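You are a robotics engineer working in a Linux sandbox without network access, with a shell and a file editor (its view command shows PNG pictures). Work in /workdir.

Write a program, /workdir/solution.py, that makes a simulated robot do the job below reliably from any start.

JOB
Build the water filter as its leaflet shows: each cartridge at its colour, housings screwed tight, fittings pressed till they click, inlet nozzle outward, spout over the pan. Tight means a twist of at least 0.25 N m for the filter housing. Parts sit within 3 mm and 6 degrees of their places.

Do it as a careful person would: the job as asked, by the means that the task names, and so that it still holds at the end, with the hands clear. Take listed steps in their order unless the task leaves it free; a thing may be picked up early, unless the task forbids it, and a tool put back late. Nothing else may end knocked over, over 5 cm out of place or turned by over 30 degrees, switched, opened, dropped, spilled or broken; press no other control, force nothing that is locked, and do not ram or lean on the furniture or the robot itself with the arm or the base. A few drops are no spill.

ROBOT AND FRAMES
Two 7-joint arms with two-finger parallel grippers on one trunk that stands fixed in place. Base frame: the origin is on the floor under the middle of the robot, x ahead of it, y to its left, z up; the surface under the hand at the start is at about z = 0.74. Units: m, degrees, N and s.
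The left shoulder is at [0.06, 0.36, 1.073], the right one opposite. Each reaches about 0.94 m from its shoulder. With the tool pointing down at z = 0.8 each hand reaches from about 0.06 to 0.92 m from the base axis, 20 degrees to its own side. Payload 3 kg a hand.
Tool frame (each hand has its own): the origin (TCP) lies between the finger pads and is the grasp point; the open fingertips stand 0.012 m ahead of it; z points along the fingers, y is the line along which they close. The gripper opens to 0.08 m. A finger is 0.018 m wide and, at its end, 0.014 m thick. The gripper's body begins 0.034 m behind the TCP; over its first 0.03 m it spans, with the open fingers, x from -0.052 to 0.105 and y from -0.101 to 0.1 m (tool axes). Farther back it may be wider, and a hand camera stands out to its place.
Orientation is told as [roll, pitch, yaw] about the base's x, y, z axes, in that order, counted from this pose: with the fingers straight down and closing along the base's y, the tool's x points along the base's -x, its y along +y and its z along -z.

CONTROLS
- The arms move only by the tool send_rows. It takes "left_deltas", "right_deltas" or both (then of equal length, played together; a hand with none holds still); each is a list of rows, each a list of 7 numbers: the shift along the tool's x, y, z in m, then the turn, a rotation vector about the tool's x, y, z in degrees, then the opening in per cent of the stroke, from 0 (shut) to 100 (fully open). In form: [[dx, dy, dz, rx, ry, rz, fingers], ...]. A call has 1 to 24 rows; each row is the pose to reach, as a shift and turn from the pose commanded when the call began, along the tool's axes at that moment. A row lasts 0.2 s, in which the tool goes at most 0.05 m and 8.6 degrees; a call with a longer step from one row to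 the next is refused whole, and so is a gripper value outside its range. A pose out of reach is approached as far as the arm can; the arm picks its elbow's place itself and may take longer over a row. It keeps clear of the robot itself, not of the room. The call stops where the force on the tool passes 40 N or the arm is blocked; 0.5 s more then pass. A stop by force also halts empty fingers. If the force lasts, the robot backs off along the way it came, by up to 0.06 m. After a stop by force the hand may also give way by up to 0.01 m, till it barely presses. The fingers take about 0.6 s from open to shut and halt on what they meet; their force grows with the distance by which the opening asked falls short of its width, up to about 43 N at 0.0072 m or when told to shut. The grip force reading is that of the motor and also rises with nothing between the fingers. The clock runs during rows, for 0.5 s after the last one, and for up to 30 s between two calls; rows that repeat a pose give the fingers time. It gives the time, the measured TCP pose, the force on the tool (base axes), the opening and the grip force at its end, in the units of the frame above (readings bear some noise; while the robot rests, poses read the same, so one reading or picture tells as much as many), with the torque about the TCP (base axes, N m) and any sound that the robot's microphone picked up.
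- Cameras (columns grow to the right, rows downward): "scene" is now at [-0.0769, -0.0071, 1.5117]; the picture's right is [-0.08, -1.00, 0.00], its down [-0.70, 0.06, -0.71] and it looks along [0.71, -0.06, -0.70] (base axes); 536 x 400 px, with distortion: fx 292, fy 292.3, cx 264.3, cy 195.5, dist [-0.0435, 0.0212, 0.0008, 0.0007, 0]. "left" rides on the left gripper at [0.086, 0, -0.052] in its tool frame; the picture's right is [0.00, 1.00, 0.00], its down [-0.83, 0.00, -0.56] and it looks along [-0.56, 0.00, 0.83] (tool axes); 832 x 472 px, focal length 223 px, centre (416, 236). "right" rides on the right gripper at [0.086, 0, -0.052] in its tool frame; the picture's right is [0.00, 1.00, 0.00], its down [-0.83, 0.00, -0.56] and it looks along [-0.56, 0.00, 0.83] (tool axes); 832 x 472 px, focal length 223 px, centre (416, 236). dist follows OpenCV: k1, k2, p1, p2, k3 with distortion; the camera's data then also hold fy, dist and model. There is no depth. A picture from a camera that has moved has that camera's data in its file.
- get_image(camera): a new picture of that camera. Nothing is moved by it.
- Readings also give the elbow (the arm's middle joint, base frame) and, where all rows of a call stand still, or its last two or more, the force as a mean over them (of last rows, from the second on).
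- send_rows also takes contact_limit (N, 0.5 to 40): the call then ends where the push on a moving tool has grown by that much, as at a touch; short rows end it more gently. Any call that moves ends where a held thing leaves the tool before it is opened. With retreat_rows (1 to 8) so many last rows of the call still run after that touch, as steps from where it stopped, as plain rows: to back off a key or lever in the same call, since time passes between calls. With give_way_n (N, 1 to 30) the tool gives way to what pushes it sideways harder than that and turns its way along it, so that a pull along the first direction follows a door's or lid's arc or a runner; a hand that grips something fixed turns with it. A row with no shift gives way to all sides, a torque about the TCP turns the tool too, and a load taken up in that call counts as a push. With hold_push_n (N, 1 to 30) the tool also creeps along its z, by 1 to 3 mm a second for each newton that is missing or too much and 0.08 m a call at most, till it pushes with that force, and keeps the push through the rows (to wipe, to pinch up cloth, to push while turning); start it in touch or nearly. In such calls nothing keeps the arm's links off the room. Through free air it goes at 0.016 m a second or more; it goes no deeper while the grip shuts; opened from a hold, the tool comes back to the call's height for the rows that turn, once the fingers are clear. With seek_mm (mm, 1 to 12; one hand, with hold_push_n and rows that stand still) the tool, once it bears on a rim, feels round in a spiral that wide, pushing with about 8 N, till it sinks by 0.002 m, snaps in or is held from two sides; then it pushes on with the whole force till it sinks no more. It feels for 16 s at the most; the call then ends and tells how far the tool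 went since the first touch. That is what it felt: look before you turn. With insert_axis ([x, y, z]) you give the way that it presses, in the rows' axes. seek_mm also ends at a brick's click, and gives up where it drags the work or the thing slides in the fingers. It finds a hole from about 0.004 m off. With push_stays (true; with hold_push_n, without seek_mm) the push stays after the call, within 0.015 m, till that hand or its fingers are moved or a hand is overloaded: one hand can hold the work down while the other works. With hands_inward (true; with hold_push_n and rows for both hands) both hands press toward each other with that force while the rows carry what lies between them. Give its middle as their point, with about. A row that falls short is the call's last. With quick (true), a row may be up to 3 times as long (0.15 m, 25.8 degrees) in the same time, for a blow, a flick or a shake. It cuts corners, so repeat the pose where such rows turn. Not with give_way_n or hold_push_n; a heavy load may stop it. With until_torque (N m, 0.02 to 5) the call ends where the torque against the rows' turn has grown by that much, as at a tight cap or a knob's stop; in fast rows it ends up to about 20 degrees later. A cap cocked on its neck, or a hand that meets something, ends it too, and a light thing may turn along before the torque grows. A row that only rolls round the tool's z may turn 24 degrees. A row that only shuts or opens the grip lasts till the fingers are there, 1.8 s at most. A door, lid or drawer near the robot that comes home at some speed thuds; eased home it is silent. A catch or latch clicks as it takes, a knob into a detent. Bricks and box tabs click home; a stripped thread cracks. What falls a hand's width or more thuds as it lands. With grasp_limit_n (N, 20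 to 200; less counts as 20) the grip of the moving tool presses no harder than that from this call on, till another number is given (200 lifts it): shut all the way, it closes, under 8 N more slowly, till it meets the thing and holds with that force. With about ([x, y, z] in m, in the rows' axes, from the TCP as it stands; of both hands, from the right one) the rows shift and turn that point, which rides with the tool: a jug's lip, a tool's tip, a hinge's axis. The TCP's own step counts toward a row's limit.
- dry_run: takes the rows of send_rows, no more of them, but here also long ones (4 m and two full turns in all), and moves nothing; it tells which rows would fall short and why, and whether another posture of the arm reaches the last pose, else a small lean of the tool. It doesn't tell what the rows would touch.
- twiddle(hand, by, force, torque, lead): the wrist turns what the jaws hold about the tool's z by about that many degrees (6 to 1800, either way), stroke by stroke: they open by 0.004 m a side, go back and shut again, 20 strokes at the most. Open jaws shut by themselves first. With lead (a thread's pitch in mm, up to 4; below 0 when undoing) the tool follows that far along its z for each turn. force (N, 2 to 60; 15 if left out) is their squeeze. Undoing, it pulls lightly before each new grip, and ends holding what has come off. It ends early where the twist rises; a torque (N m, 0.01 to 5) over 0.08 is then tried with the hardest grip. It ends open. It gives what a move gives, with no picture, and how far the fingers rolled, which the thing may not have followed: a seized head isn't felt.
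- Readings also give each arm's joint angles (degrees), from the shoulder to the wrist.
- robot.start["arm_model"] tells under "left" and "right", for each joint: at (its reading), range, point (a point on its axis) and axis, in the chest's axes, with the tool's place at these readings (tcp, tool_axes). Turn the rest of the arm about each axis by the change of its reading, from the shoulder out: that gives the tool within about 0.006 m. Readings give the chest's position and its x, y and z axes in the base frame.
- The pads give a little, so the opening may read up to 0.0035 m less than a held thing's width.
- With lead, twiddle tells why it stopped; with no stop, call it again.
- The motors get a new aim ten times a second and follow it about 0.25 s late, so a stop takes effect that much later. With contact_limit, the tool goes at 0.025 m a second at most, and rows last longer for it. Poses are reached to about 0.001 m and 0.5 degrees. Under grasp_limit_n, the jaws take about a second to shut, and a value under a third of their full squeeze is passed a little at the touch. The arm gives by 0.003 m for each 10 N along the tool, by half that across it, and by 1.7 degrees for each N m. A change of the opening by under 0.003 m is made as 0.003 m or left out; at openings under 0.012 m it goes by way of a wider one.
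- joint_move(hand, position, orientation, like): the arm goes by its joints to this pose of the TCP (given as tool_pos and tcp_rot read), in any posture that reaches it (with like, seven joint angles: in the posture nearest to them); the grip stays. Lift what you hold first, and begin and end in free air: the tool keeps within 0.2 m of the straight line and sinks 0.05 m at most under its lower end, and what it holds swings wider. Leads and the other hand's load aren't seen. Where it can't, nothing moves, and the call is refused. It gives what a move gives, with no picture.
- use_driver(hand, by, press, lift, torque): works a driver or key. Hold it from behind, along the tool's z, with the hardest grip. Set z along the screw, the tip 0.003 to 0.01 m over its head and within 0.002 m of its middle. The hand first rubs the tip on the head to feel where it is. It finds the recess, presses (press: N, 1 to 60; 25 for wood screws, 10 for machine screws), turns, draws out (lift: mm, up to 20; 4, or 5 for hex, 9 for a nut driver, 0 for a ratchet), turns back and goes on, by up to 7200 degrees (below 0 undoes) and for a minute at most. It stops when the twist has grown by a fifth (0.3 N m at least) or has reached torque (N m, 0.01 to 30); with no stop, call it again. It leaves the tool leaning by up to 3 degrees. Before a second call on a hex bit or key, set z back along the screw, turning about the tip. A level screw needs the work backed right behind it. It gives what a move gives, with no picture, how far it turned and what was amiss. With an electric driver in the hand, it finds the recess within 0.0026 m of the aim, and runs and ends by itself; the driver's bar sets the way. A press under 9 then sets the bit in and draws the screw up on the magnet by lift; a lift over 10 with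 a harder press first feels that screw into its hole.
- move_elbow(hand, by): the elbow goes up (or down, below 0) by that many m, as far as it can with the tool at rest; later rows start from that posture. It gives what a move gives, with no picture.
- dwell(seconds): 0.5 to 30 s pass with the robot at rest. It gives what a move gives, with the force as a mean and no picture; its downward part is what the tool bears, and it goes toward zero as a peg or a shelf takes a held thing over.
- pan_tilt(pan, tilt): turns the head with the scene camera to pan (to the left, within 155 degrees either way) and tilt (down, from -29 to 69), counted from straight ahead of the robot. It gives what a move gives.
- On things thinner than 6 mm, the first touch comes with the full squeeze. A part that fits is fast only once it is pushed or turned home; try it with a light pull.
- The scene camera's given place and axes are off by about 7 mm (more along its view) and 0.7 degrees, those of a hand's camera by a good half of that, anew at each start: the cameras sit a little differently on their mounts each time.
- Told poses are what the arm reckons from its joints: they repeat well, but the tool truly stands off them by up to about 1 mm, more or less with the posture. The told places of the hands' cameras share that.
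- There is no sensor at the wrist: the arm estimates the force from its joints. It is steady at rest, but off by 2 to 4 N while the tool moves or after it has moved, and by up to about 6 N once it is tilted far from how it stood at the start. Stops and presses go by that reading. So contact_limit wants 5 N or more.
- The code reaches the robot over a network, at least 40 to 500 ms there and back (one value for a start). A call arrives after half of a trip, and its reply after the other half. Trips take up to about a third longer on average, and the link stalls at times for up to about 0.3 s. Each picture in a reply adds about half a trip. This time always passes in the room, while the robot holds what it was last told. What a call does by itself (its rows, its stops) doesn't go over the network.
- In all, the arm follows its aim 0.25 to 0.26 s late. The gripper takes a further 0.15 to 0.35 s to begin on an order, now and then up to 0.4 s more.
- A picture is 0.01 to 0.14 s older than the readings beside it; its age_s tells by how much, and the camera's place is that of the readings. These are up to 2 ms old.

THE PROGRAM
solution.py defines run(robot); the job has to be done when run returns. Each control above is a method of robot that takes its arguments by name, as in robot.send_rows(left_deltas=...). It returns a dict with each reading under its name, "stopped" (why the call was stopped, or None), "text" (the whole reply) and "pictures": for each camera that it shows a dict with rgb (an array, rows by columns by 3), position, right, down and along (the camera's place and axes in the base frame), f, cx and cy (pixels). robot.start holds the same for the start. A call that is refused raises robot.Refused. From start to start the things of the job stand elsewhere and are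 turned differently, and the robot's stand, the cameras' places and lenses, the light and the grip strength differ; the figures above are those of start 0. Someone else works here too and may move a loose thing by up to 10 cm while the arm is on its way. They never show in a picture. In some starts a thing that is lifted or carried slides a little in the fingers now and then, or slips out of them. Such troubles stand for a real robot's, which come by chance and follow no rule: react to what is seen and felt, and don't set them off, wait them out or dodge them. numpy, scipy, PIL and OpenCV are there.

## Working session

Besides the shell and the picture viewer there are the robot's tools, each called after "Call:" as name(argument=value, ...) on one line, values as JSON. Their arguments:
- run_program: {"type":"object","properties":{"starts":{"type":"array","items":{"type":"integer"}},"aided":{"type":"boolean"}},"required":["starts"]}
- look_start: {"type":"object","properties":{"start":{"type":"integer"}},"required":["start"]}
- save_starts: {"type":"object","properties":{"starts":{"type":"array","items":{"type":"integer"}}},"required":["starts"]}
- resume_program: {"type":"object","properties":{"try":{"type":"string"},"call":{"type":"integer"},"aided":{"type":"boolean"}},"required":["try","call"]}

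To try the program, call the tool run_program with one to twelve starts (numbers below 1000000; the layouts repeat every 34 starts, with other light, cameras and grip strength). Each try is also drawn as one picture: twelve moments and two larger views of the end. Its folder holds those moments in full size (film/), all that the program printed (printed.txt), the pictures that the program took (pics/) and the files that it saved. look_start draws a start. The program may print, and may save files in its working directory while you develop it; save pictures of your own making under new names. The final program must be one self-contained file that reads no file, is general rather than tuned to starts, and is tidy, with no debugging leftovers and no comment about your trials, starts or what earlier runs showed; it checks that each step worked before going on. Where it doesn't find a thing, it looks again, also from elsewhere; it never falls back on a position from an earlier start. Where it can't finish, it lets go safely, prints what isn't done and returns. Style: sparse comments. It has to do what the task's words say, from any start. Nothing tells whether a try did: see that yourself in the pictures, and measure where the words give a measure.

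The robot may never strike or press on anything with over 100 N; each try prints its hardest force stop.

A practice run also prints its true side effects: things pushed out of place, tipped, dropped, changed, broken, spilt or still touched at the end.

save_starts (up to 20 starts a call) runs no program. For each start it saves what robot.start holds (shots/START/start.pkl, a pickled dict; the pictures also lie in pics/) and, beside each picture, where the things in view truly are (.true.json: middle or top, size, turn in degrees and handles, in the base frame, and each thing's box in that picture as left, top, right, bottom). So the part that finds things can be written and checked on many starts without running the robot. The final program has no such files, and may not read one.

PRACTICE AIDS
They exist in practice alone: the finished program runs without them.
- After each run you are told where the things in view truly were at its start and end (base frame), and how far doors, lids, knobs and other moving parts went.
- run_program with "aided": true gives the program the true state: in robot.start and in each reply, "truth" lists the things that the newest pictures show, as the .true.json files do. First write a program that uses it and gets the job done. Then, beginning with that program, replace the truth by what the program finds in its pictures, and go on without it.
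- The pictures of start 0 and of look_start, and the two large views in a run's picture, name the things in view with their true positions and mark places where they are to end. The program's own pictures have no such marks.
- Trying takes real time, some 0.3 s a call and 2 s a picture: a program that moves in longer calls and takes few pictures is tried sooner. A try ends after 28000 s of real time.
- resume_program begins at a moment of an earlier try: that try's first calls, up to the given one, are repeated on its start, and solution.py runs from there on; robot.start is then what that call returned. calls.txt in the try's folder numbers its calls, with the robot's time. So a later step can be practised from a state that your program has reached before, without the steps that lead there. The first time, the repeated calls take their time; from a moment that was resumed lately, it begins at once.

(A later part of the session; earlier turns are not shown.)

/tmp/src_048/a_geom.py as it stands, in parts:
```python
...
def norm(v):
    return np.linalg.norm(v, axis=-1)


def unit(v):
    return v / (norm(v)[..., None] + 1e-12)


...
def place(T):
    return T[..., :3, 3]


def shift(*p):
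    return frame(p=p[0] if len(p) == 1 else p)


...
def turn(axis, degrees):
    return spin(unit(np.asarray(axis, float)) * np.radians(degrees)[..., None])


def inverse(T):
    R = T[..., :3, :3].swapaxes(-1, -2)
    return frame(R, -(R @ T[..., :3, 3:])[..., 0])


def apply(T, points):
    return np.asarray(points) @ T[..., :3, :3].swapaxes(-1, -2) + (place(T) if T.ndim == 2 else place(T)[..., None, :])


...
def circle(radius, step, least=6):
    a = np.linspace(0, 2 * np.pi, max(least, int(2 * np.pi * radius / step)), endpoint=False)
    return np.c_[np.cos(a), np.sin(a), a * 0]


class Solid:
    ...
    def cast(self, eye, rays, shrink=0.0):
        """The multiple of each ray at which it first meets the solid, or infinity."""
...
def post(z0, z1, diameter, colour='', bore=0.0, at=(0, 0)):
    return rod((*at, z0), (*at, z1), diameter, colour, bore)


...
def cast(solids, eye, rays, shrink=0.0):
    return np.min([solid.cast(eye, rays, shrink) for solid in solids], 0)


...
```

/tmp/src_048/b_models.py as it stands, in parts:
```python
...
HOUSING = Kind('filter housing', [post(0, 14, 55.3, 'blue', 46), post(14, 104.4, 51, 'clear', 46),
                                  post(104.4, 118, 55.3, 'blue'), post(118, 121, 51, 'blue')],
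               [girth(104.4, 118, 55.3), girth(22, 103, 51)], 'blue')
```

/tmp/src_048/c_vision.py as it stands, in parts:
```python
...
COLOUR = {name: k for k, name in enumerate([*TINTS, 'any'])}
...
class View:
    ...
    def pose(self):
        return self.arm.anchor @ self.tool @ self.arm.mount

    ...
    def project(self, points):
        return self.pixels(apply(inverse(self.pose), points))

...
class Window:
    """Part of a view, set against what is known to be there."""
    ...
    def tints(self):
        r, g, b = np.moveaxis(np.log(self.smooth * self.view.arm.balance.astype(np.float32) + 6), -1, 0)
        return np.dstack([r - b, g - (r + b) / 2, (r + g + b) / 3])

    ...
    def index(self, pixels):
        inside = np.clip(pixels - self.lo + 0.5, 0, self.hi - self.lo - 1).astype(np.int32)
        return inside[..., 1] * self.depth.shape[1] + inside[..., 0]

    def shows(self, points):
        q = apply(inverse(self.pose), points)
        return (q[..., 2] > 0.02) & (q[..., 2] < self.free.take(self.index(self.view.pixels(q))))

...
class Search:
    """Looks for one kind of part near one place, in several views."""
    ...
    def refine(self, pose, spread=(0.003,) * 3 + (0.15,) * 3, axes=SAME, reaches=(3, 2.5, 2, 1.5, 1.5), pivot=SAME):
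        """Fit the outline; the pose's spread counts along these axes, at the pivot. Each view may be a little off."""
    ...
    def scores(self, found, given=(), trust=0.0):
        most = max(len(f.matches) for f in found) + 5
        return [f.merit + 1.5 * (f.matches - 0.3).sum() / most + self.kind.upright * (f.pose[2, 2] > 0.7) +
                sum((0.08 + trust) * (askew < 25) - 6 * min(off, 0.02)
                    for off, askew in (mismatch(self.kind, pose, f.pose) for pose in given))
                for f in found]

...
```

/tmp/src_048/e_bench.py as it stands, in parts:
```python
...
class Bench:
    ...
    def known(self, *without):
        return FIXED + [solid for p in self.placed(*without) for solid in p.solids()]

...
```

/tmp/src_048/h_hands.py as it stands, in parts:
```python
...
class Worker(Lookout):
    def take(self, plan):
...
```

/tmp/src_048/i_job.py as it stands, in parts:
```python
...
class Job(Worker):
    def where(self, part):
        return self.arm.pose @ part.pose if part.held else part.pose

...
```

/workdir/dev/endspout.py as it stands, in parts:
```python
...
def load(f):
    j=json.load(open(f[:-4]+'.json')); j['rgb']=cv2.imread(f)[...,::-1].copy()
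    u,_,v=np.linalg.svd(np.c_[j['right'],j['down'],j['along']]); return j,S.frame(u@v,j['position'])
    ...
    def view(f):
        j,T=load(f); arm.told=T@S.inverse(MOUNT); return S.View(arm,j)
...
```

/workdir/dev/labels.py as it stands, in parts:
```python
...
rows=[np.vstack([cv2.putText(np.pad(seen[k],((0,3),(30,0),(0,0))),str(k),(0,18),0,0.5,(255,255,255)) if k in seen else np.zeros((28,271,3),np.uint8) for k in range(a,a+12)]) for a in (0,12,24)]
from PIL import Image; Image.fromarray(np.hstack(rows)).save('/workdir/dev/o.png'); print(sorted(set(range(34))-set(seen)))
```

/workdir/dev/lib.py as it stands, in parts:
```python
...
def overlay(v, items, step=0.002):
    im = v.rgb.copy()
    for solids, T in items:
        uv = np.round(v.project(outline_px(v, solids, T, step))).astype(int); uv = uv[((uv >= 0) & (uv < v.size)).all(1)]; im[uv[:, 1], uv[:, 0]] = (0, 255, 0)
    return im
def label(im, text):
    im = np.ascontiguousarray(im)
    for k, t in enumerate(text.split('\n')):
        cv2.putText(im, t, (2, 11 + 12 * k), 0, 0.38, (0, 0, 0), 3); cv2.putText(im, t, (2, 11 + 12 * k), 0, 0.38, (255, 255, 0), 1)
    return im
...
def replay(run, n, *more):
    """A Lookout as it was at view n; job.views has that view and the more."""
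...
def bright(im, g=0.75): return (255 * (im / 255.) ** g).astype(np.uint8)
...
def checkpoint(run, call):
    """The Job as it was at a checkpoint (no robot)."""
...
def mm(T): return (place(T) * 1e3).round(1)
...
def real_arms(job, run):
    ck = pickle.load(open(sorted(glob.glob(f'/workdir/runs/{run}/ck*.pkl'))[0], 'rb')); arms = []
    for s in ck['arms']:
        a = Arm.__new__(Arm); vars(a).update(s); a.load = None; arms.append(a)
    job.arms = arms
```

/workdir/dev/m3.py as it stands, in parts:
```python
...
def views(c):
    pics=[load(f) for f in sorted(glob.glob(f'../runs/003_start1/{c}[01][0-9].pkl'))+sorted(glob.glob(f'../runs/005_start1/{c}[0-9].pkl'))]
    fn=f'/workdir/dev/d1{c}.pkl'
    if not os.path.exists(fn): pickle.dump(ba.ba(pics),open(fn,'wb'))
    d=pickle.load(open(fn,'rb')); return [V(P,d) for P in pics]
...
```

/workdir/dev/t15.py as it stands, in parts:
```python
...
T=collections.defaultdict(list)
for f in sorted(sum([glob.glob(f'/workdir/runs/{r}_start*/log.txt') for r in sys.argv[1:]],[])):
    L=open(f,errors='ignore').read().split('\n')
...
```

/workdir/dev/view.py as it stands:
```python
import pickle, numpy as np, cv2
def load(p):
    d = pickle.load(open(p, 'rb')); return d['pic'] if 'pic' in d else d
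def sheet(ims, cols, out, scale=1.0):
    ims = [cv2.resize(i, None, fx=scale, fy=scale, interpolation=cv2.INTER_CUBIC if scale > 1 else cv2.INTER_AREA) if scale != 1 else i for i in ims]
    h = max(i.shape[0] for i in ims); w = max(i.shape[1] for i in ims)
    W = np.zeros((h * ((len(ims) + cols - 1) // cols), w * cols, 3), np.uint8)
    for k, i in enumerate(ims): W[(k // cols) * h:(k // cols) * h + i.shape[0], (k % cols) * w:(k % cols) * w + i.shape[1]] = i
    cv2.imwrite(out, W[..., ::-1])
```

```bash
cd /workdir && cat src/f_plan.py; for r in 030 031 032 033 036 037 044 046; do ls -d runs/${r}_* | tr '\n' ' '; echo; done; ls runs/046_start258 | head -20; cat runs/046_start258/printed.txt | grep -n -i housing | head -40
```

```text
# Choosing where to look from, and how to take a part so that it can be put where it has to go.


def viewpoints(arm, centre, size, screens, obstacles, others):
    """Tool poses from which the camera sees a thing past the screens, and not as the other eyes do; with costs."""
    sides = [Z] + [(turn(Z, a) @ turn(Y, t))[:3, 2] for t in (20, 38, 55) for a in range(0, 360, 30)]
    eyes = np.array([centre + side * (0.115 + size) * k for side in sides for k in (1, 1.3, 1.7, 2.2)])
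    probes = centre + DIRECTIONS[:100:5] * size * 0.6
    probes = probes[distance(screens, probes) > 0] if (distance(screens, probes) > 0).any() else probes
    costs = 6 * (cast(screens, eyes[:, None], probes - eyes[:, None]) < 0.98).mean(1) + 2 * np.log(norm(eyes - centre))
    for other in others:
        costs += 3 * np.clip(1 - angle(eyes - centre, other - centre) / 55, 0, 1)
    turns = np.array([turn(Z, yaw) @ turn(Y, pitch) @ DOWN for yaw in range(0, 360, 30) for pitch in (0, 28)])
    tools = (shift(eyes)[:, None] @ turns @ shift(-place(arm.mount))).reshape(-1, 4, 4)
    costs = np.repeat(costs, len(turns)) + 0.3 * (1 + tools[:, 2, 2] > 0.01)
    local = apply(inverse(tools), probes)
    q = apply(inverse(arm.mount), local)
    hidden = cast(fingers(arm.gap) + PALM[:2], place(arm.mount), local - place(arm.mount)) < 1
    costs += 6 * (hidden | (abs(q[..., :2]) > q[..., 2:] * (1.3, 0.8)).any(-1)).mean(1)
    costs += 2 * norm(place(tools) - place(arm.pose)) + 0.35 * norm(rotvec(tools @ inverse(arm.pose)))
    best = np.argsort(costs)[:1200]
    best = best[arm.clearance(tools[best], obstacles) > 0.018]
    return tools[best], costs[best]


def comfort(rise):
    """The cost of a tool's lean, from how much its fingers point up: none straight down, and infinite from below."""
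    lean = np.degrees(np.arccos(np.clip(-rise, -1, 1)))
    return np.where(lean < 100, (lean / 60) ** 2 + np.maximum(lean - 90, 0), np.inf)


def pad_depth(points):
    """How far points in the tool's frame lie inside the edges of the pads."""
    return np.minimum(0.009 - abs(points[..., 0]), np.minimum(points[..., 2] + 0.006, 0.012 - points[..., 2]))


def holds(grips, pose, lean, step):
    """Families of tool poses, in a part's frame, that put the pads on its grips and differ in place; with costs."""
    up = pose[2, :3]
    level = unit(np.cross(Z, up) + 1e-6 * X)
    for line, width, axis in grips:
        across = [axis, -axis] if axis is not None else turn(Z, np.arange(0, 360, step))[:, :3, :3] @ level
        length, along = norm(line[1] - line[0]), unit(line[1] - line[0])
        points = np.linspace(*line, int(length / 0.001) + 1)
        places = line.mean(0) + along * np.linspace(-1, 1, 23 if length > 0.005 else 29)[:, None] * (length / 2 + 0.012)
        for y in (y for y in across if abs(up @ y) < 0.6):
            aside = np.cross(y, along)
            tcps = (places[:, None] + aside * np.arange(-0.01, 0.011, 0.002)[:, None]).reshape(-1, 3)
            for R in turn(y, np.arange(0, 360, 15 if abs(up[2]) > 0.8 else 7.5))[:, :3, :3] @ np.c_[aside, y, along]:
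                if -up @ R[:, 2] > np.cos(np.radians(lean)):
                    depth = pad_depth((points - tcps[:, None]) @ R)
                    span = np.clip(depth / 0.002, 0, 1).sum(1) * 0.001
                    costs = 2 * np.clip(1 - span / min(length + 0.001, 0.013), 0, 1) + 2 * abs(up @ y)
                    costs += 2 * np.clip(1 - depth.max(1) / 0.007, 0, 1) ** 2 + 20 * abs((tcps - line[0]) @ aside)
                    costs += 15 * norm(np.cross(tcps, up)) + 15 * np.maximum(tcps @ up, 0)
                    costs += np.clip(1 - pad_depth((points - up * 0.004 - tcps[:, None]) @ R).max(1) / 0.004, 0, 1.5)
                    needed = min(0.0045, length / 2) if length > 0.005 else 0
                    fit = (depth.max(1) > min(0.0022, length / 5)) & (span > needed)
                    if fit.any():
                        yield frame(R, tcps[fit]), costs[fit], width, line.mean(0)


def room_cost(room):
    cost = 1.5 * np.clip(1 - room / 0.003, 0, 1) ** 2 + 0.4 * np.clip(1 - room / 0.008, 0, 1)
    return np.where(room > 0.0003, cost, np.inf)


def backed(tools, way):
    """Tool poses drawn back in the plane of the pads: along the fingers where those point down, else upward."""
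    closing, back = tools[..., :3, 1], -tools[..., :3, 2]
    upward = unit(Z - closing * closing[..., 2:])
    share = np.clip((45 - angle(back, upward)) / 15, 0, 1)[..., None]
    return shift(unit(share * back + (1 - share) * upward) * np.asarray(way)[..., None]) @ tools


def way_in(tools, gaps, obstacles, heights=(0, 0.007, 0.018, 0.035, 0.06)):
    """The least room round the open hand on its way down to each pose."""
    room = np.full(len(tools), 0.008)
    for height in heights:
        free = room > 0
        room[free] = np.minimum(room[free], hand_clearance(backed(tools[free], height), gaps[free], obstacles, 0.008))
    return room


def way_off(tools, widths, obstacles, sink=0.0):
    """The least room round the hand where it puts a part: shut and that much deeper, then open on its way up."""
    shut = hand_clearance(lifted(tools, -sink), widths, obstacles, 0.001)
    return np.where(shut > 0.0003, way_in(tools, np.minimum(0.08, widths + 0.007), obstacles), shut)


def leading(groups, costs, count):
    """The cheapest few of each group, by index."""
    order = np.lexsort((costs, groups))
    rank = np.arange(len(order)) - np.searchsorted(groups[order], groups[order])
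    return order[(rank < count) & np.isfinite(costs[order])]


class Plan:
    """How to move a part: the tool's pose on it before and after closing, the width, the opening, and its goals."""

    def __init__(self, cost, part, arm, posture, tool, closed, width, gap, goals):
        self.cost, self.part, self.arm, self.posture, self.stage = cost, part, arm, posture, None
        self.tool, self.closed, self.width, self.gap, self.goals = tool, closed, width, gap, goals


class Planner:
    """Plans for one part as it lies now, up to some lean of the tool. Rough ones may take it endwise or askew."""

    def __init__(self, part, obstacles, arms, lean=92, rough=False):
        self.part, self.obstacles, self.arms, self.costs = part, obstacles, arms, np.zeros(0)
        kind, pose, families = part.kind, part.pose, []
        step = 5 if rough and kind in LARGE else 15
        skews = range(-45, 46, 15) if rough and abs(pose[2, 2]) < 0.8 and kind.radius < 0.04 else (0,)
        for tools, costs, width, middle in holds(kind.grips + kind.tips * rough, pose, lean, step):
            for skew in skews:
                skewed = about(middle, turn(pose[2, :3], skew)) @ tools
                families.append((skewed, tools, costs + abs(skew) / 20, costs * 0 + width))
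        if not families:
            return
        middles = np.array([frame(tools[0, :3, :3], place(tools).mean(0)) for tools, *_ in families])
        slack = 0.009 + kind.radius / 3
        likely = PALM_CLOUD.clearance(pose @ middles, obstacles, 1e-4 - slack) > -slack
        families = [family for family, keep in zip(families, likely) if keep] or families[:1]
        tools, closed, costs, widths = (np.concatenate(column) for column in zip(*families))
        family = np.repeat(np.arange(len(families)), [len(f[0]) for f in families])
        costs += 1.5 * np.clip(1 - distance(kind.solids, place(closed @ arms[0].mount)) / 0.05, 0, 1)
        for failed in part.failed:
            costs += 2.5 * (norm(rotvec(pose @ tools @ inverse(failed))) < 0.3)
        spare = np.max([arm.spare_reach(pose @ tools) for arm in arms], 0)
        costs += np.clip(1 - spare / 0.006, 0, 1)
        k = np.flatnonzero(spare > 0.0005)
        k = k[hand_clearance(pose @ tools[k], widths[k] + 0.005, obstacles, 0.001) > 0.0003]
        k = k[hand_clearance(closed[k], widths[k] + 0.0005, kind.solids, 0.001) > -0.0003]
        k = k[leading(family[k], costs[k] + RANDOM.uniform(0, 0.4, len(k)), 8 if rough else 20)]
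        gaps = np.minimum(0.08, widths[k] + np.array([0.024, 0.016, 0.01, 0.006])[:, None])
        totals = np.array([cost + room_cost(way_in(pose @ tools[k], gap, obstacles + moved(pose, kind.solids)))
                           for gap, cost in zip(gaps, (0.1, 0, 0.25, 0.7))])
        costs = totals.min(0) + costs[k] + comfort((pose @ tools[k])[:, 2, 2])
        gaps = gaps[totals.argmin(0), np.arange(len(k))]
        first, strains = k[leading(family[k], costs, 1)], np.full((len(families), len(arms)), np.inf)
        if len(first):
            strains[family[first]] = np.transpose([arm.postures(pose @ tools[first], obstacles)[1] for arm in arms])
        fit = np.isfinite(costs + strains[family[k]].min(1))
        self.costs, self.gaps, k = costs[fit], gaps[fit], k[fit]
        self.tools, self.closed, self.widths = tools[k], closed[k], widths[k]
        self.family, self.strains = family[k], strains[family[k]]

    def best(self, targets, extra, lean=1.0, sink=0.0):
        """The cheapest plan that brings the part to one of the targets, or None. The lean at the target is weighted."""
        if not len(targets) or not len(self.costs):
            return None
        bounds = self.costs[:, None] + lean * comfort(targets[:, 2, :3] @ self.closed[:, :3, 2].T).T + extra
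        bounds[self.lowest(targets) < TABLE] = np.inf
        strains = 0.5 * np.minimum(*[strain[:, None] + arm.crossing(targets)
                                     for arm, strain in zip(self.arms, self.strains.T)])
        hopes = bounds + strains + RANDOM.uniform(0, 0.3, bounds.shape)
        order = np.argsort(hopes, None)[:np.isfinite(hopes).sum()]
        plans, tried = [], set()
        for first in range(0, min(len(order), 20000), 1000):
            k, t = np.unravel_index(order[first:first + 1000], bounds.shape)
            if plans and min(plan.cost for plan in plans) < hopes[k, t].min() + 1.5:
                break
            room = way_off(targets[t] @ self.closed[k], self.widths[k], self.obstacles, sink)
            costs, pairs = bounds[k, t] + room_cost(room), self.family[k] * len(targets) + t
            fresh = [n for n in leading(pairs, costs, 1) if pairs[n] not in tried]
            best = sorted(fresh, key=(costs + strains[k, t]).__getitem__)[:60]
            tried.update(pairs[best])
            plans += self.reachable(costs[best], k[best], targets[t[best]], (targets, extra)) if best else []
        return min(plans, key=lambda plan: plan.cost, default=None)

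    def lowest(self, targets):
        """The height of the hand's lowest corner, for each grip at each target."""
        tips = [np.outer(self.widths / 2 + 0.0175, side) + (x, 0, 0.012) for x in (-0.009, 0.009) for side in (Y, -Y)]
        corners = [apply(self.closed, corner.reshape(-1, 1, 3))[:, 0] for corner in (*tips, *PALM_CORNERS)]
        return functools.reduce(np.minimum, (corner @ targets[:, 2, :3].T for corner in corners)) + targets[:, 2, 3]

    def reachable(self, costs, chosen, targets, goals):
        plans = []
        ends = np.stack([self.part.pose @ self.tools[chosen], targets @ self.closed[chosen]], 1).reshape(-1, 4, 4)
        for arm in self.arms:
            q, strain = arm.postures(ends, self.obstacles)
            above = arm.converge(backed(ends, 0.04), q).reshape(-1, 2, 7)
            totals = costs + 0.5 * strain.reshape(-1, 2).sum(1) + 0.15 * np.ptp(above, axis=1).max(1)
            plans += [Plan(total, self.part, arm, postures[0], self.tools[k], self.closed[k], self.widths[k],
                           self.gaps[k], goals)
                      for total, k, postures in zip(totals, chosen, above) if np.isfinite(total)]
        return plans
runs/030_start1 runs/030_start10 runs/030_start12 runs/030_start16 runs/030_start17 runs/030_start18 runs/030_start3 runs/030_start4 runs/030_start6 runs/030_start8 
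runs/031_start19 runs/031_start20 runs/031_start21 runs/031_start22 runs/031_start23 runs/031_start24 runs/031_start25 runs/031_start26 runs/031_start27 runs/031_start28 
runs/032_start15 runs/032_start21 runs/032_start22 runs/032_start23 runs/032_start26 runs/032_start29 runs/032_start30 runs/032_start31 runs/032_start32 runs/032_start33 
runs/033_start102 runs/033_start104 runs/033_start107 runs/033_start109 runs/033_start111 runs/033_start113 runs/033_start115 runs/033_start116 runs/033_start121 runs/033_start122 
runs/036_start137 runs/036_start139 runs/036_start140 runs/036_start142 runs/036_start144 runs/036_start146 runs/036_start148 runs/036_start152 runs/036_start153 runs/036_start154 
runs/037_start185 runs/037_start191 runs/037_start192 runs/037_start193 runs/037_start194 runs/037_start195 runs/037_start196 runs/037_start197 runs/037_start198 runs/037_start199 
runs/044_start200 runs/044_start201 runs/044_start202 runs/044_start203 runs/044_start218 runs/044_start220 runs/044_start221 runs/044_start223 runs/044_start226 runs/044_start227 
runs/046_start248 runs/046_start250 runs/046_start251 runs/046_start252 runs/046_start253 runs/046_start254 runs/046_start255 runs/046_start256 runs/046_start257 runs/046_start258 
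calls.txt
ck0040.pkl
ck0059.pkl
ck0092.pkl
ck0113.pkl
ck0168.pkl
ck0203.pkl
ck0239.pkl
ck0270.pkl
ck0304.pkl
ck0339.pkl
ck0371.pkl
ck0407.pkl
ck0440.pkl
ck0475.pkl
ck0505.pkl
ck0511.pkl
ck0529.pkl
ck0561.pkl
ck0595.pkl
```

```bash
cd /workdir && cat > dev/h1.py <<'E'
from lib import *
ims=[]
for n in (160,161,162,163):
    job=replay('046_start258',n); v=job.views[0]
    hs=[p for p in job.bench.parts if p.kind is HOUSING and p.pose is not None]
    print(n,[(mm(job.where(p)),job.where(p)[:3,2].round(2),p.held) for p in hs], place(v.pose))
    ims.append(label(bright(overlay(v,[(HOUSING.seen,job.where(p)) for p in hs],0.004)),str(n)))
im=np.vstack([np.hstack(ims[:2]),np.hstack(ims[2:])]); cv2.imwrite('/workdir/dev/o.png',im[...,::-1])
E
dev/py dev/h1.py; head -c 1500 runs/046_start258/printed.txt; cat dev/b.sh
```

```text
160 [(array([ 39.4, 125.7, 844.3]), array([ 0.01, -0.  ,  1.  ]), False), (array([216.7, 142.3, 767.6]), array([ 0.,  1., -0.]), False), (array([166.6, 358.5, 776.6]), array([-0.96,  0.29,  0.  ]), False)] [0.012 0.404 0.969]
161 [(array([ 39.4, 125.7, 844.3]), array([ 0.01, -0.  ,  1.  ]), False), (array([216.7, 142.3, 767.6]), array([ 0.,  1., -0.]), False), (array([166.6, 358.5, 776.6]), array([-0.96,  0.29,  0.  ]), False)] [0.012 0.403 0.806]
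162 [(array([ 39.4, 125.7, 844.3]), array([ 0.01, -0.  ,  1.  ]), False), (array([216.7, 142.3, 767.6]), array([ 0.,  1., -0.]), False), (array([166. , 359.2, 816.1]), array([-0.96,  0.29,  0.  ]), True)] [0.023 0.399 0.807]
163 [(array([ 39.4, 125.7, 844.3]), array([ 0.01, -0.  ,  1.  ]), False), (array([216.7, 142.3, 767.6]), array([ 0.,  1., -0.]), False), (array([ 40.3,  39.7, 956.5]), array([0., 0., 1.]), True)] [0.045 0.049 1.105]
#!/bin/bash
# b.sh 'python settings'  -> solution.py with dev hooks
cd /workdir; cat src/[a-z]_*.py dev/hooks.py > solution.py; echo "$1" >> solution.py; python -c "import ast;ast.parse(open('solution.py').read())"
```

View /workdir/dev/o.png

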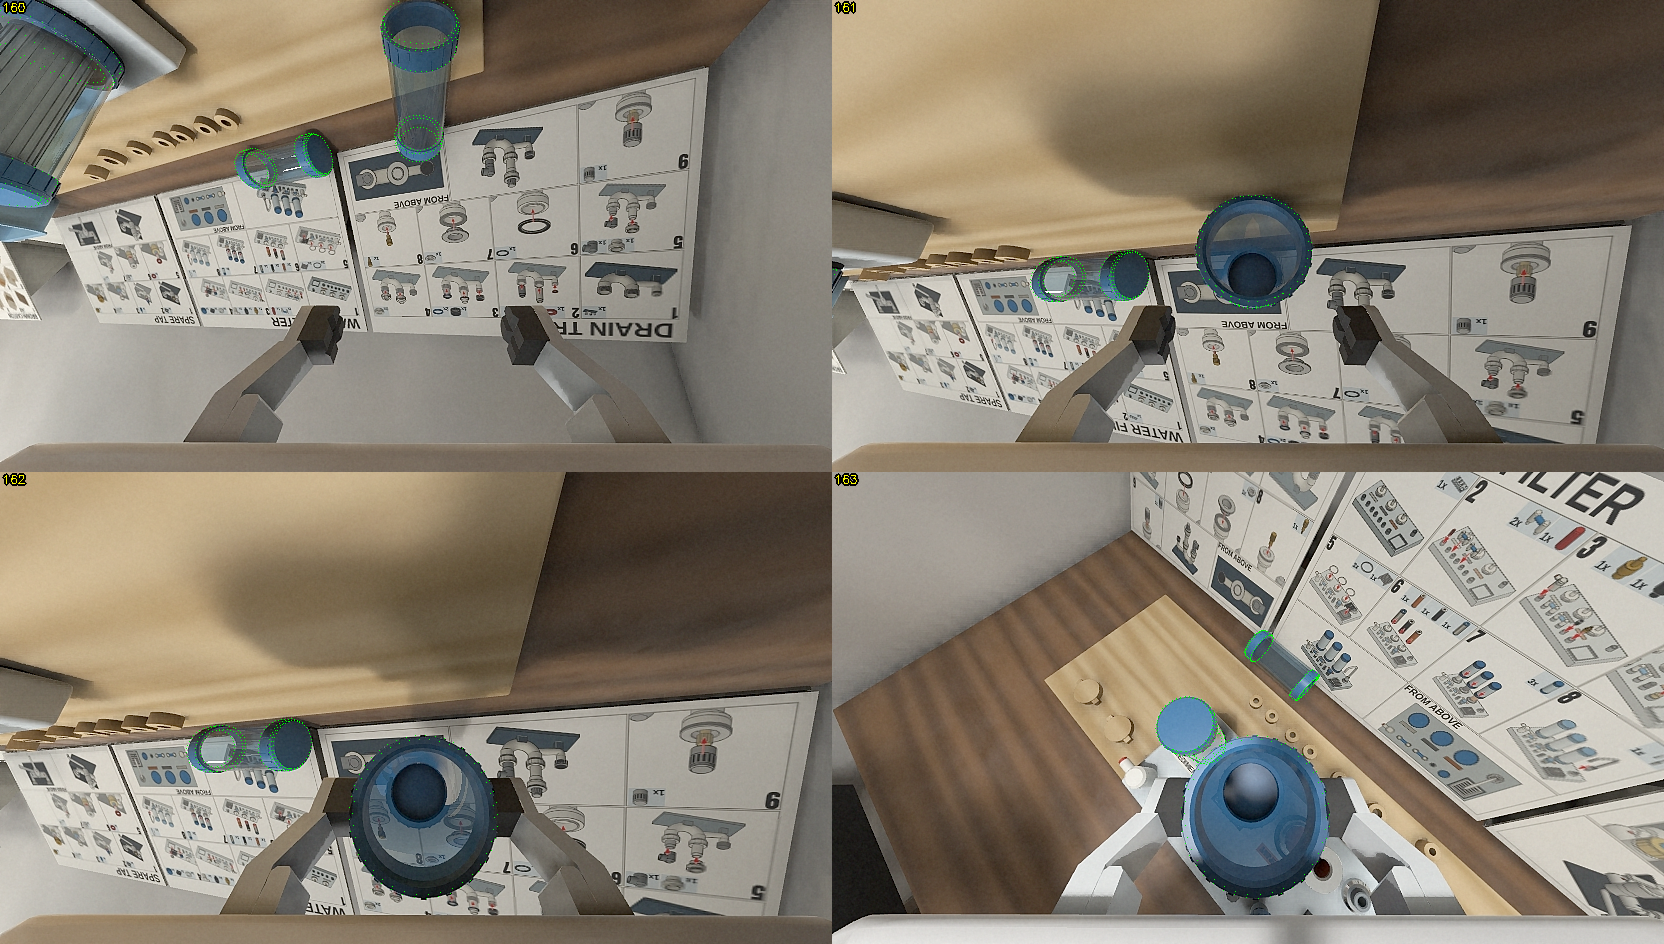

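```bash
cd /workdir && cat > dev/h2.py <<'E'
from lib import *
part=int(sys.argv[1])
runs=sorted(os.path.basename(d) for r in ('046','044','037','036','033') for d in glob.glob(f'/workdir/runs/{r}_start*'))[::-1][part::2]
FACE=np.vstack([circle(r,0.004,3)*r for r in (0.002,0.006,0.01,0.014,0.018)])
def ends(w,pose):
    eye=apply(inverse(pose),place(w.pose)); out=[]
    rings=[post(-60.5,-42,56,'',43),post(42,60.5,56,'',43)]
    t=w.tints()
    for e in (1,-1):
        pts=FACE+Z*e*0.0585
        scr=rings+[post(*sorted((-e*55,-e*61)),56)]
        ok=np.isinf(cast(scr,eye,pts-eye))&w.shows(apply(pose,pts))
        idx=w.index(w.view.project(apply(pose,pts)))
        out.append(dict(t=t.reshape(-1,3)[idx][ok],behind=w.behind.take(idx)[ok],dist=norm(pts-eye).mean(),facing=eye[2]*e>0.0585,cos=abs(unit(pts.mean(0)-eye)[2])))
    return out
res=[]
for run in runs:
    files=sorted(glob.glob(f'/workdir/runs/{run}/v*.pkl'))
    ns=[int(f[-7:-4]) for f in files]
    metas={}
    for n,f in zip(ns,files):
        d=pickle.load(open(f,'rb')); metas[n]=(d['anchor']@d['tool'],d['mount'],d['parts'])
    first=next((n for n in ns if any(T is not None for _,T,_ in metas[n][2])),None)
    if first is None: continue
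    job=replay(run,first,*range(max(1,first-10),first))
    # survey views with the calibrated cameras
    cals={}
    for n in ns[ns.index(first):]:
        d=pickle.load(open(f'/workdir/runs/{run}/v{n:03d}.pkl','rb'))
        cals.setdefault(d['side'],(d['anchor'],d['mount'],d['balance']))
        if len(cals)==2: break
    for v in job.views[1:]:
        if v.arm.side in cals: v.arm.anchor,v.arm.mount,v.arm.balance=cals[v.arm.side]
    for k,p in enumerate(job.bench.parts):
        if p.kind is HOUSING and p.pose is not None:
            for v in job.views[1:]:
                w=Window(v,job.bench.known(p),place(p.pose),0.075)
                if not w.empty: res.append(dict(run=run,n=v.n,k=k,survey=True,held=False,pose=p.pose,ends=ends(w,p.pose)))
    for n in ns[ns.index(first):]:
        tool,mount,parts=metas[n]; job=None
        for k,(name,T,h) in enumerate(parts):
            if name!=HOUSING.name or T is None: continue
            T=tool@T if h else T
            if not h and abs(T[0,3]-0.04)<0.005 and T[2,2]>0.9: continue
            if norm(place(T)-place(tool@mount))>0.26: continue
            job=job or replay(run,n); p=job.bench.parts[k]
            w=Window(job.views[0],job.bench.known(p),place(T),0.075)
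            if not w.empty: res.append(dict(run=run,n=n,k=k,survey=False,held=h,pose=T,ends=ends(w,T)))
    print(run,len(res),flush=True)
pickle.dump(res,open(f'/workdir/dev/cache/ends{part}.pkl','wb'))
E
(time dev/py dev/h2.py 0 > /tmp/h2_0.txt 2>&1 &  time dev/py dev/h2.py 1 > /tmp/h2_1.txt 2>&1; wait); tail -3 /tmp/h2_0.txt /tmp/h2_1.txt
```

```text
real	1m20.037s
user	1m14.908s
sys	0m2.962s

real	1m30.220s
user	1m24.561s
sys	0m3.396s
tail: option used in invalid context -- 3
```

```bash
cd /workdir && tail -n 2 /tmp/h2_0.txt; tail -n 2 /tmp/h2_1.txt; cat > dev/h3.py <<'E'
from lib import *
res=sum((pickle.load(open(f'/workdir/dev/cache/ends{k}.pkl','rb')) for k in (0,1)),[])
print(len(res))
B=COLOUR['blue']
for name,sel in (('survey',lambda r:r['survey']),('near',lambda r:not r['survey'] and not r['held']),('held',lambda r:r['held'])):
  for e,en in enumerate(('cap','mouth')):
    for facing in (True,False):
        W=[r['ends'][e]['t'][r['ends'][e]['behind']!=B] for r in res if sel(r) and r['ends'][e]['facing']==facing]
        W=[w for w in W if len(w)>=8]
        if W:
            m=np.array([np.median(w[:,0]) for w in W])
            print(name,en,'facing' if facing else 'far',len(W),'warm',np.percentile(m,[0,1,5,25,50,75,95,99,100]).round(2))
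E
dev/py dev/h3.py
```

```text
033_start109 2691
033_start104 2794
033_start107 2445
033_start102 2532
5326
survey cap facing 271 warm [-1.06 -1.04 -0.98 -0.92 -0.85 -0.71 -0.47 -0.37 -0.3 ]
survey cap far 198 warm [-0.48 -0.44 -0.4  -0.28 -0.22 -0.13 -0.    0.05  0.09]
survey mouth facing 158 warm [-0.27 -0.25 -0.17  0.04  0.11  0.17  0.22  0.28  0.3 ]
survey mouth far 455 warm [-0.14 -0.11 -0.07  0.06  0.15  0.25  0.38  0.46  0.47]
near cap facing 629 warm [-1.04 -0.99 -0.93 -0.81 -0.71 -0.6  -0.43  0.16  1.3 ]
near cap far 336 warm [-0.57 -0.48 -0.38 -0.25 -0.17 -0.1   0.05  1.24  1.29]
near mouth facing 127 warm [-0.24 -0.22 -0.09  0.1   0.15  0.2   0.31  1.28  1.36]
near mouth far 1426 warm [-0.86 -0.1  -0.07  0.08  0.16  0.26  0.45  0.6   1.36]
held cap facing 210 warm [-1.09 -1.08 -1.03 -0.94 -0.79 -0.6  -0.36 -0.33 -0.22]
held cap far 32 warm [-0.33 -0.33 -0.32 -0.27 -0.2  -0.15 -0.12 -0.09 -0.08]
held mouth facing 3 warm [-0.17 -0.17 -0.17 -0.13 -0.09  0.05  0.16  0.18  0.19]
held mouth far 211 warm [-0.21 -0.19 -0.1  -0.01  0.17  0.28  0.35  0.37  0.39]
```

```bash
cd /workdir && cat > dev/h4.py <<'E'
from lib import *
res=sum((pickle.load(open(f'/workdir/dev/cache/ends{k}.pkl','rb')) for k in (0,1)),[])
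B=COLOUR['blue']
def val(r,e):
    d=r['ends'][e]; w=d['t'][d['behind']!=B]
    return (len(w),np.median(w[:,0]) if len(w) else np.nan,d['facing'],d['cos'],d['dist'])
for r in res:
    c,m=val(r,0),val(r,1)
    bad=(c[0]>=8 and c[2] and c[1]>-0.37) or (m[0]>=8 and m[2] and m[1]<-0.18) or (r['run']=='046_start258' and r['k']==3)
    if bad and (c[0] or m[0]): print(r['run'],r['n'],r['k'],'S' if r['survey'] else 'H' if r['held'] else 'n',mm(r['pose']),'cap %d %.2f %s cos%.2f d%.2f'%c,'mouth %d %.2f %s cos%.2f d%.2f'%m)
E
dev/py dev/h4.py
```

```text
046_start258 2 3 S [166.6 358.5 776.6] cap 0 nan True cos0.23 d0.33 mouth 16 -0.14 False cos0.52 d0.37
046_start258 3 3 S [166.6 358.5 776.6] cap 0 nan True cos0.35 d0.29 mouth 34 -0.12 False cos0.63 d0.35
046_start258 132 3 n [166.6 358.5 776.6] cap 18 0.16 True cos0.60 d0.18 mouth 59 -0.04 False cos0.84 d0.26
046_start258 133 3 n [166.6 358.5 776.6] cap 20 0.16 True cos0.60 d0.18 mouth 59 -0.03 False cos0.85 d0.26
046_start258 138 3 n [166.6 358.5 776.6] cap 0 nan True cos0.40 d0.18 mouth 44 -0.10 False cos0.76 d0.25
046_start258 139 3 n [166.6 358.5 776.6] cap 0 nan True cos0.41 d0.18 mouth 44 -0.10 False cos0.76 d0.25
046_start258 144 3 n [166.6 358.5 776.6] cap 39 0.22 True cos0.70 d0.19 mouth 53 -0.00 False cos0.88 d0.29
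046_start258 145 3 n [166.6 358.5 776.6] cap 39 0.21 True cos0.70 d0.19 mouth 62 0.00 False cos0.88 d0.29
046_start258 152 3 n [166.6 358.5 776.6] cap 0 nan False cos0.14 d0.14 mouth 26 -0.17 False cos0.58 d0.17
046_start258 153 3 n [166.6 358.5 776.6] cap 0 nan False cos0.08 d0.14 mouth 33 -0.17 False cos0.62 d0.17
046_start258 160 3 n [166.6 358.5 776.6] cap 14 0.14 True cos0.47 d0.22 mouth 48 -0.11 False cos0.75 d0.29
046_start258 161 3 n [166.6 358.5 776.6] cap 36 -0.22 True cos0.96 d0.11 mouth 0 nan False cos0.99 d0.22
046_start258 162 3 H [166.  359.2 816.1] cap 30 -0.22 True cos0.99 d0.09 mouth 0 nan False cos1.00 d0.21
046_start258 163 3 H [ 40.3  39.7 956.5] cap 29 -0.78 True cos0.99 d0.09 mouth 0 nan False cos1.00 d0.21
046_start258 164 3 n [-160.    60.3  798.3] cap 26 0.68 True cos1.00 d0.14 mouth 0 nan False cos1.00 d0.26
046_start258 165 3 n [-160.    60.3  798.3] cap 0 nan True cos0.30 d0.16 mouth 47 -0.73 False cos0.74 d0.22
046_start258 166 3 n [-160.7   61.8  800.5] cap 0 nan False cos0.99 d0.29 mouth 25 0.45 True cos0.99 d0.18
046_start258 167 3 n [-160.7   61.8  800.5] cap 0 nan False cos0.99 d0.21 mouth 37 0.33 True cos0.94 d0.10
046_start258 168 3 H [-161.2   61.7  840.3] cap 0 nan False cos0.98 d0.17 mouth 36 0.19 True cos0.84 d0.06
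046_start258 169 3 n [-160.    60.1  769.2] cap 68 -0.04 False cos0.91 d0.18 mouth 23 -0.03 True cos0.55 d0.09
046_start258 172 3 n [-151.7   64.5  767.6] cap 0 nan False cos0.40 d0.13 mouth 8 0.08 False cos0.50 d0.13
046_start258 173 3 H [-151.9   64.2  807.4] cap 36 -0.32 False cos0.64 d0.10 mouth 14 0.08 False cos0.54 d0.10
046_start258 174 3 H [ 40.1  40.1 956.3] cap 36 -0.28 False cos0.64 d0.10 mouth 18 0.07 False cos0.55 d0.10
046_start258 175 3 H [ 39.8  40.  880.3] cap 38 -0.17 False cos0.64 d0.10 mouth 0 nan False cos0.54 d0.09
046_start252 215 2 H [ 39.3  39.9 956.8] cap 32 -0.35 True cos0.98 d0.09 mouth 0 nan False cos1.00 d0.21
046_start252 216 2 H [ 39.8  40.  880.2] cap 33 -0.33 True cos0.98 d0.09 mouth 0 nan False cos1.00 d0.21
046_start252 224 3 H [ 40.5 -44.9 956.3] cap 30 -0.36 True cos0.98 d0.09 mouth 0 nan False cos1.00 d0.21
046_start252 225 3 H [ 39.9 -44.7 880.3] cap 32 -0.36 True cos0.98 d0.09 mouth 0 nan False cos1.00 d0.21
046_start250 3 2 S [145.4 186.2 776.6] cap 17 -0.30 True cos0.49 d0.29 mouth 0 nan False cos0.71 d0.37
044_start227 10 1 S [189.5 268.2 774.5] cap 8 0.09 False cos0.95 d0.57 mouth 16 -0.19 True cos0.93 d0.46
044_start223 8 2 S [201.5 181.2 772.5] cap 30 -0.06 False cos0.95 d0.66 mouth 49 -0.27 True cos0.93 d0.55
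044_start220 85 2 n [-160.2  300.1  800.5] cap 31 -0.37 True cos0.78 d0.17 mouth 68 0.12 False cos0.92 d0.27
044_start203 137 3 n [153.8 388.9 776.5] cap 0 nan False cos0.99 d0.27 mouth 33 -0.24 True cos0.97 d0.15
037_start197 56 3 n [-230.4  299.7  801.4] cap 28 -0.25 True cos0.60 d0.14 mouth 62 0.05 False cos0.87 d0.23
037_start193 6 2 S [189.3 267.9 773.9] cap 13 0.04 False cos0.95 d0.58 mouth 17 -0.21 True cos0.92 d0.47
036_start146 6 1 S [193.7 289.8 772.9] cap 42 0.03 False cos0.95 d0.58 mouth 20 -0.19 True cos0.92 d0.47
036_start142 91 2 n [120.1 267.9 776.6] cap 12 -0.18 True cos0.46 d0.22 mouth 45 -0.09 False cos0.74 d0.30
033_start116 162 3 H [160.6 362.  816.6] cap 27 -0.36 True cos0.99 d0.10 mouth 0 nan False cos1.00 d0.21
033_start116 163 3 H [ 39.8  39.8 956.4] cap 32 -0.33 True cos0.98 d0.10 mouth 0 nan False cos1.00 d0.21
033_start116 164 3 H [ 39.3  40.2 879.7] cap 32 -0.34 True cos0.98 d0.10 mouth 0 nan False cos1.00 d0.21
033_start104 132 3 n [154.7 375.9 776.5] cap 12 -0.35 True cos0.45 d0.17 mouth 52 -0.05 False cos0.78 d0.25
046_start248 6 1 S [193.7 290.  772.9] cap 38 -0.01 False cos0.94 d0.59 mouth 20 -0.25 True cos0.91 d0.48
044_start218 118 1 n [161.4 264.6 776.6] cap 18 -0.35 True cos0.57 d0.15 mouth 46 -0.04 False cos0.86 d0.24
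044_start218 152 1 n [161.4 264.6 776.6] cap 10 0.29 True cos0.45 d0.19 mouth 50 -0.08 False cos0.77 d0.26
044_start218 182 3 H [ 40.3  39.9 956.3] cap 26 -0.33 True cos0.99 d0.10 mouth 0 nan False cos1.00 d0.21
044_start218 183 3 H [ 40.2  39.8 880.2] cap 26 -0.33 True cos0.99 d0.10 mouth 0 nan False cos1.00 d0.21
044_start200 127 2 n [137.  189.2 809.5] cap 36 -0.36 True cos0.68 d0.13 mouth 64 0.14 False cos0.91 d0.22
044_start200 161 1 n [186.  266.7 775.3] cap 7 0.10 False cos0.97 d0.32 mouth 43 -0.20 True cos0.93 d0.20
037_start194 159 3 n [133.1 390.7 776.5] cap 29 1.30 True cos0.61 d0.19 mouth 0 nan False cos0.84 d0.28
037_start185 164 2 n [191.  356.3 773.7] cap 13 -0.19 True cos0.43 d0.10 mouth 66 0.23 False cos0.88 d0.18
036_start148 3 2 S [145.3 185.8 776.5] cap 16 -0.34 True cos0.49 d0.30 mouth 0 nan False cos0.72 d0.37
036_start140 162 2 n [128.2 306.1 776.6] cap 35 1.25 True cos0.66 d0.19 mouth 58 1.22 False cos0.86 d0.29
033_start121 8 2 S [201.9 181.2 772.3] cap 3 -0.36 False cos0.95 d0.67 mouth 34 -0.26 True cos0.93 d0.56
033_start115 42 1 n [174.1 158.3 776.4] cap 15 0.09 False cos0.97 d0.30 mouth 47 -0.22 True cos0.92 d0.19
033_start115 43 1 n [174.1 158.3 776.4] cap 17 0.10 False cos0.97 d0.29 mouth 47 -0.23 True cos0.92 d0.18
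033_start111 172 3 H [ 39.9 -44.6 955.8] cap 28 -0.33 True cos0.99 d0.09 mouth 0 nan False cos1.00 d0.20
033_start111 173 3 H [ 39.8 -44.9 880. ] cap 29 -0.33 True cos0.99 d0.09 mouth 0 nan False cos1.00 d0.20
033_start107 3 2 S [169.8 204.2 776.4] cap 21 -0.32 True cos0.53 d0.30 mouth 47 0.00 False cos0.74 d0.37
033_start107 99 2 n [169.8 204.2 776.4] cap 15 -0.35 True cos0.48 d0.21 mouth 4 0.00 False cos0.76 d0.29
033_start107 100 2 n [169.8 204.2 776.4] cap 16 -0.33 True cos0.49 d0.21 mouth 43 0.01 False cos0.77 d0.29
033_start107 145 3 H [208.9 397.5 807.4] cap 25 -0.35 True cos1.00 d0.09 mouth 0 nan False cos1.00 d0.21
033_start102 123 3 n [ 88.8 401.4 776.6] cap 10 0.02 True cos0.63 d0.18 mouth 25 0.16 False cos0.85 d0.27
```

```bash
cd /workdir && cat > dev/h5.py <<'E'
from lib import *
job=replay('046_start258',160,161)
p=job.bench.parts[3]
for views in (job.views,job.views[:1],job.views[1:]):
    S=Search(HOUSING,views,job.bench.known(p),place(p.pose),0.02)
    fs=[S.refine(p.pose)]+[S.refine(p.pose@turn(X,180)@shift(0,0,d)) for d in (0,-0.002,0.002)]
    print([f'm{f.merit:.2f} e{f.edges:.2f} n{len(f.matches)} f{f.fill:.2f} {mm(f.pose)}' for f in fs]); print(np.array(S.scores(fs)))
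for n in (162,163):
    job=replay('046_start258',n); p=job.bench.parts[3]; T=job.where(p)
    S=Search(HOUSING,job.views,job.bench.known(),place(T),0.03,loose=False)
    fs=[S.refine(T)]+[S.refine(T@turn(X,180)@shift(0,0,d)) for d in (0,-0.002,0.002)]
    print([f'm{f.merit:.2f} e{f.edges:.2f} n{len(f.matches)} f{f.fill:.2f} {mm(f.pose)}' for f in fs]); print(np.array(S.scores(fs)))
ck=checkpoint('046_start258',971)
print([(p.trust,p.pose is not None) for p in ck.bench.parts if p.kind is HOUSING])
ck=checkpoint('046_start258',40)
print([(p.trust,p.pose is not None) for p in ck.bench.parts if p.kind is HOUSING])
import glob
for r in sorted(glob.glob('/workdir/runs/04[46]_start*')):
    c=sorted(glob.glob(r+'/ck*.pkl'))[0]
    ck=checkpoint(os.path.basename(r),int(c[-8:-4]))
    print(os.path.basename(r),[(round(p.trust,2), p.pose is not None and abs(p.pose[2,2]).round(1)) for p in ck.bench.parts if p.kind is HOUSING])
E
dev/py dev/h5.py
```

```text
['m0.84 e0.53 n779 f0.54 [166.7 359.2 775.8]', 'm0.94 e0.60 n698 f0.69 [169.1 358.4 776.5]', 'm0.93 e0.55 n700 f0.68 [168.5 358.6 776.6]', 'm0.96 e0.66 n653 f0.70 [169.3 358.4 776. ]']
[1.195 1.35  1.276 1.41 ]
['m0.68 e0.55 n418 f0.43 [164.5 359.9 777.9]', 'm0.66 e0.45 n300 f0.45 [165.3 359.6 779.4]', 'm0.72 e0.43 n300 f0.44 [166.  359.6 778.2]', 'm1.01 e0.59 n309 f0.62 [169.3 358.5 776.3]']
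[1.063 0.819 0.861 1.346]
['m0.84 e0.57 n385 f0.52 [166.3 359.3 776.4]', 'm0.99 e0.64 n386 f0.85 [168.8 358.3 776.7]', 'm0.99 e0.63 n389 f0.85 [168.8 358.3 776.7]', 'm0.99 e0.64 n387 f0.85 [168.9 358.3 776.7]']
[1.25  1.497 1.501 1.496]
['m0.49 e0.45 n246 f0.22 [164.4 359.5 816.4]', 'm0.40 e0.72 n384 f0.30 [169.4 358.1 815.1]', 'm0.41 e0.72 n384 f0.31 [169.3 358.1 815.1]', 'm0.41 e0.73 n384 f0.31 [169.4 358.1 815.1]']
[0.647 1.041 1.054 1.059]
['m2.11 e0.43 n239 f0.97 [ 39.7  38.6 957.3]', 'm1.03 e0.69 n386 f0.78 [ 40.4  40.4 952.6]', 'm1.00 e0.45 n397 f0.73 [ 39.9  40.7 956.4]', 'm1.03 e0.69 n384 f0.78 [ 40.4  40.4 952.6]']
[2.238 1.594 1.227 1.602]
[(0.3, True), (0.3, True), (np.float64(0.0009639959954845789), True)]
[(0.3, True), (0.3, True), (np.float64(0.0009639959954845789), True)]
044_start200 [(0.3, np.float64(0.1)), (0.3, np.float64(1.0)), (0.3, np.float64(0.0))]
044_start201 [(np.float64(0.22), np.float64(0.0)), (np.float64(0.22), np.float64(0.0)), (0.3, np.float64(1.0))]
044_start202 [(np.float64(0.27), np.float64(0.0)), (np.float64(0.3), np.float64(1.0)), (np.float64(0.19), np.float64(0.0))]
044_start203 [(np.float64(0.29), np.float64(0.0)), (0.3, np.float64(0.0)), (0.3, np.float64(0.0))]
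044_start218 [(np.float64(0.23), np.float64(0.0)), (0.3, np.float64(1.0)), (0.3, np.float64(0.0))]
044_start220 [(0.3, np.float64(1.0)), (0.3, np.float64(1.0)), (np.float64(0.17), np.float64(0.0))]
044_start221 [(0.3, np.float64(1.0)), (0.3, np.float64(0.0)), (np.float64(0.22), np.float64(0.0))]
044_start223 [(np.float64(0.26), np.float64(0.0)), (np.float64(0.19), np.float64(0.1)), (np.float64(0.27), np.float64(0.0))]
044_start226 [(0.3, np.float64(1.0)), (0.3, np.float64(1.0)), (0.3, np.float64(1.0))]
044_start227 [(np.float64(0.28), np.float64(0.1)), (0.3, np.float64(1.0)), (0.3, np.float64(0.0))]
046_start248 [(0.3, np.float64(0.1)), (0.3, np.float64(1.0)), (np.float64(0.18), np.float64(0.0))]
046_start250 [(np.float64(0.23), np.float64(0.0)), (np.float64(0.21), np.float64(0.0)), (np.float64(0.16), np.float64(0.0))]
046_start251 [(np.float64(0.22), np.float64(0.0)), (0.3, np.float64(1.0)), (np.float64(0.19), np.float64(0.0))]
046_start252 [(0.3, np.float64(0.0)), (np.float64(0.19), np.float64(0.0)), (0.3, np.float64(1.0))]
046_start253 [(np.float64(0.17), np.float64(0.1)), (0.3, np.float64(1.0)), (np.float64(0.25), np.float64(0.0))]
046_start254 [(0.3, np.float64(1.0)), (0.3, np.float64(1.0)), (0.3, np.float64(0.0))]
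046_start255 [(0.3, np.float64(1.0)), (0.3, np.float64(0.0)), (0.3, np.float64(0.0))]
046_start256 [(0.3, np.float64(0.0)), (0.3, np.float64(1.0)), (np.float64(0.24), np.float64(0.1))]
046_start257 [(0.3, np.float64(0.0)), (np.float64(0.19), np.float64(0.1)), (np.float64(0.28), np.float64(0.0))]
046_start258 [(0.3, np.float64(0.0)), (0.3, np.float64(0.0)), (np.float64(0.0), np.float64(0.0))]
```

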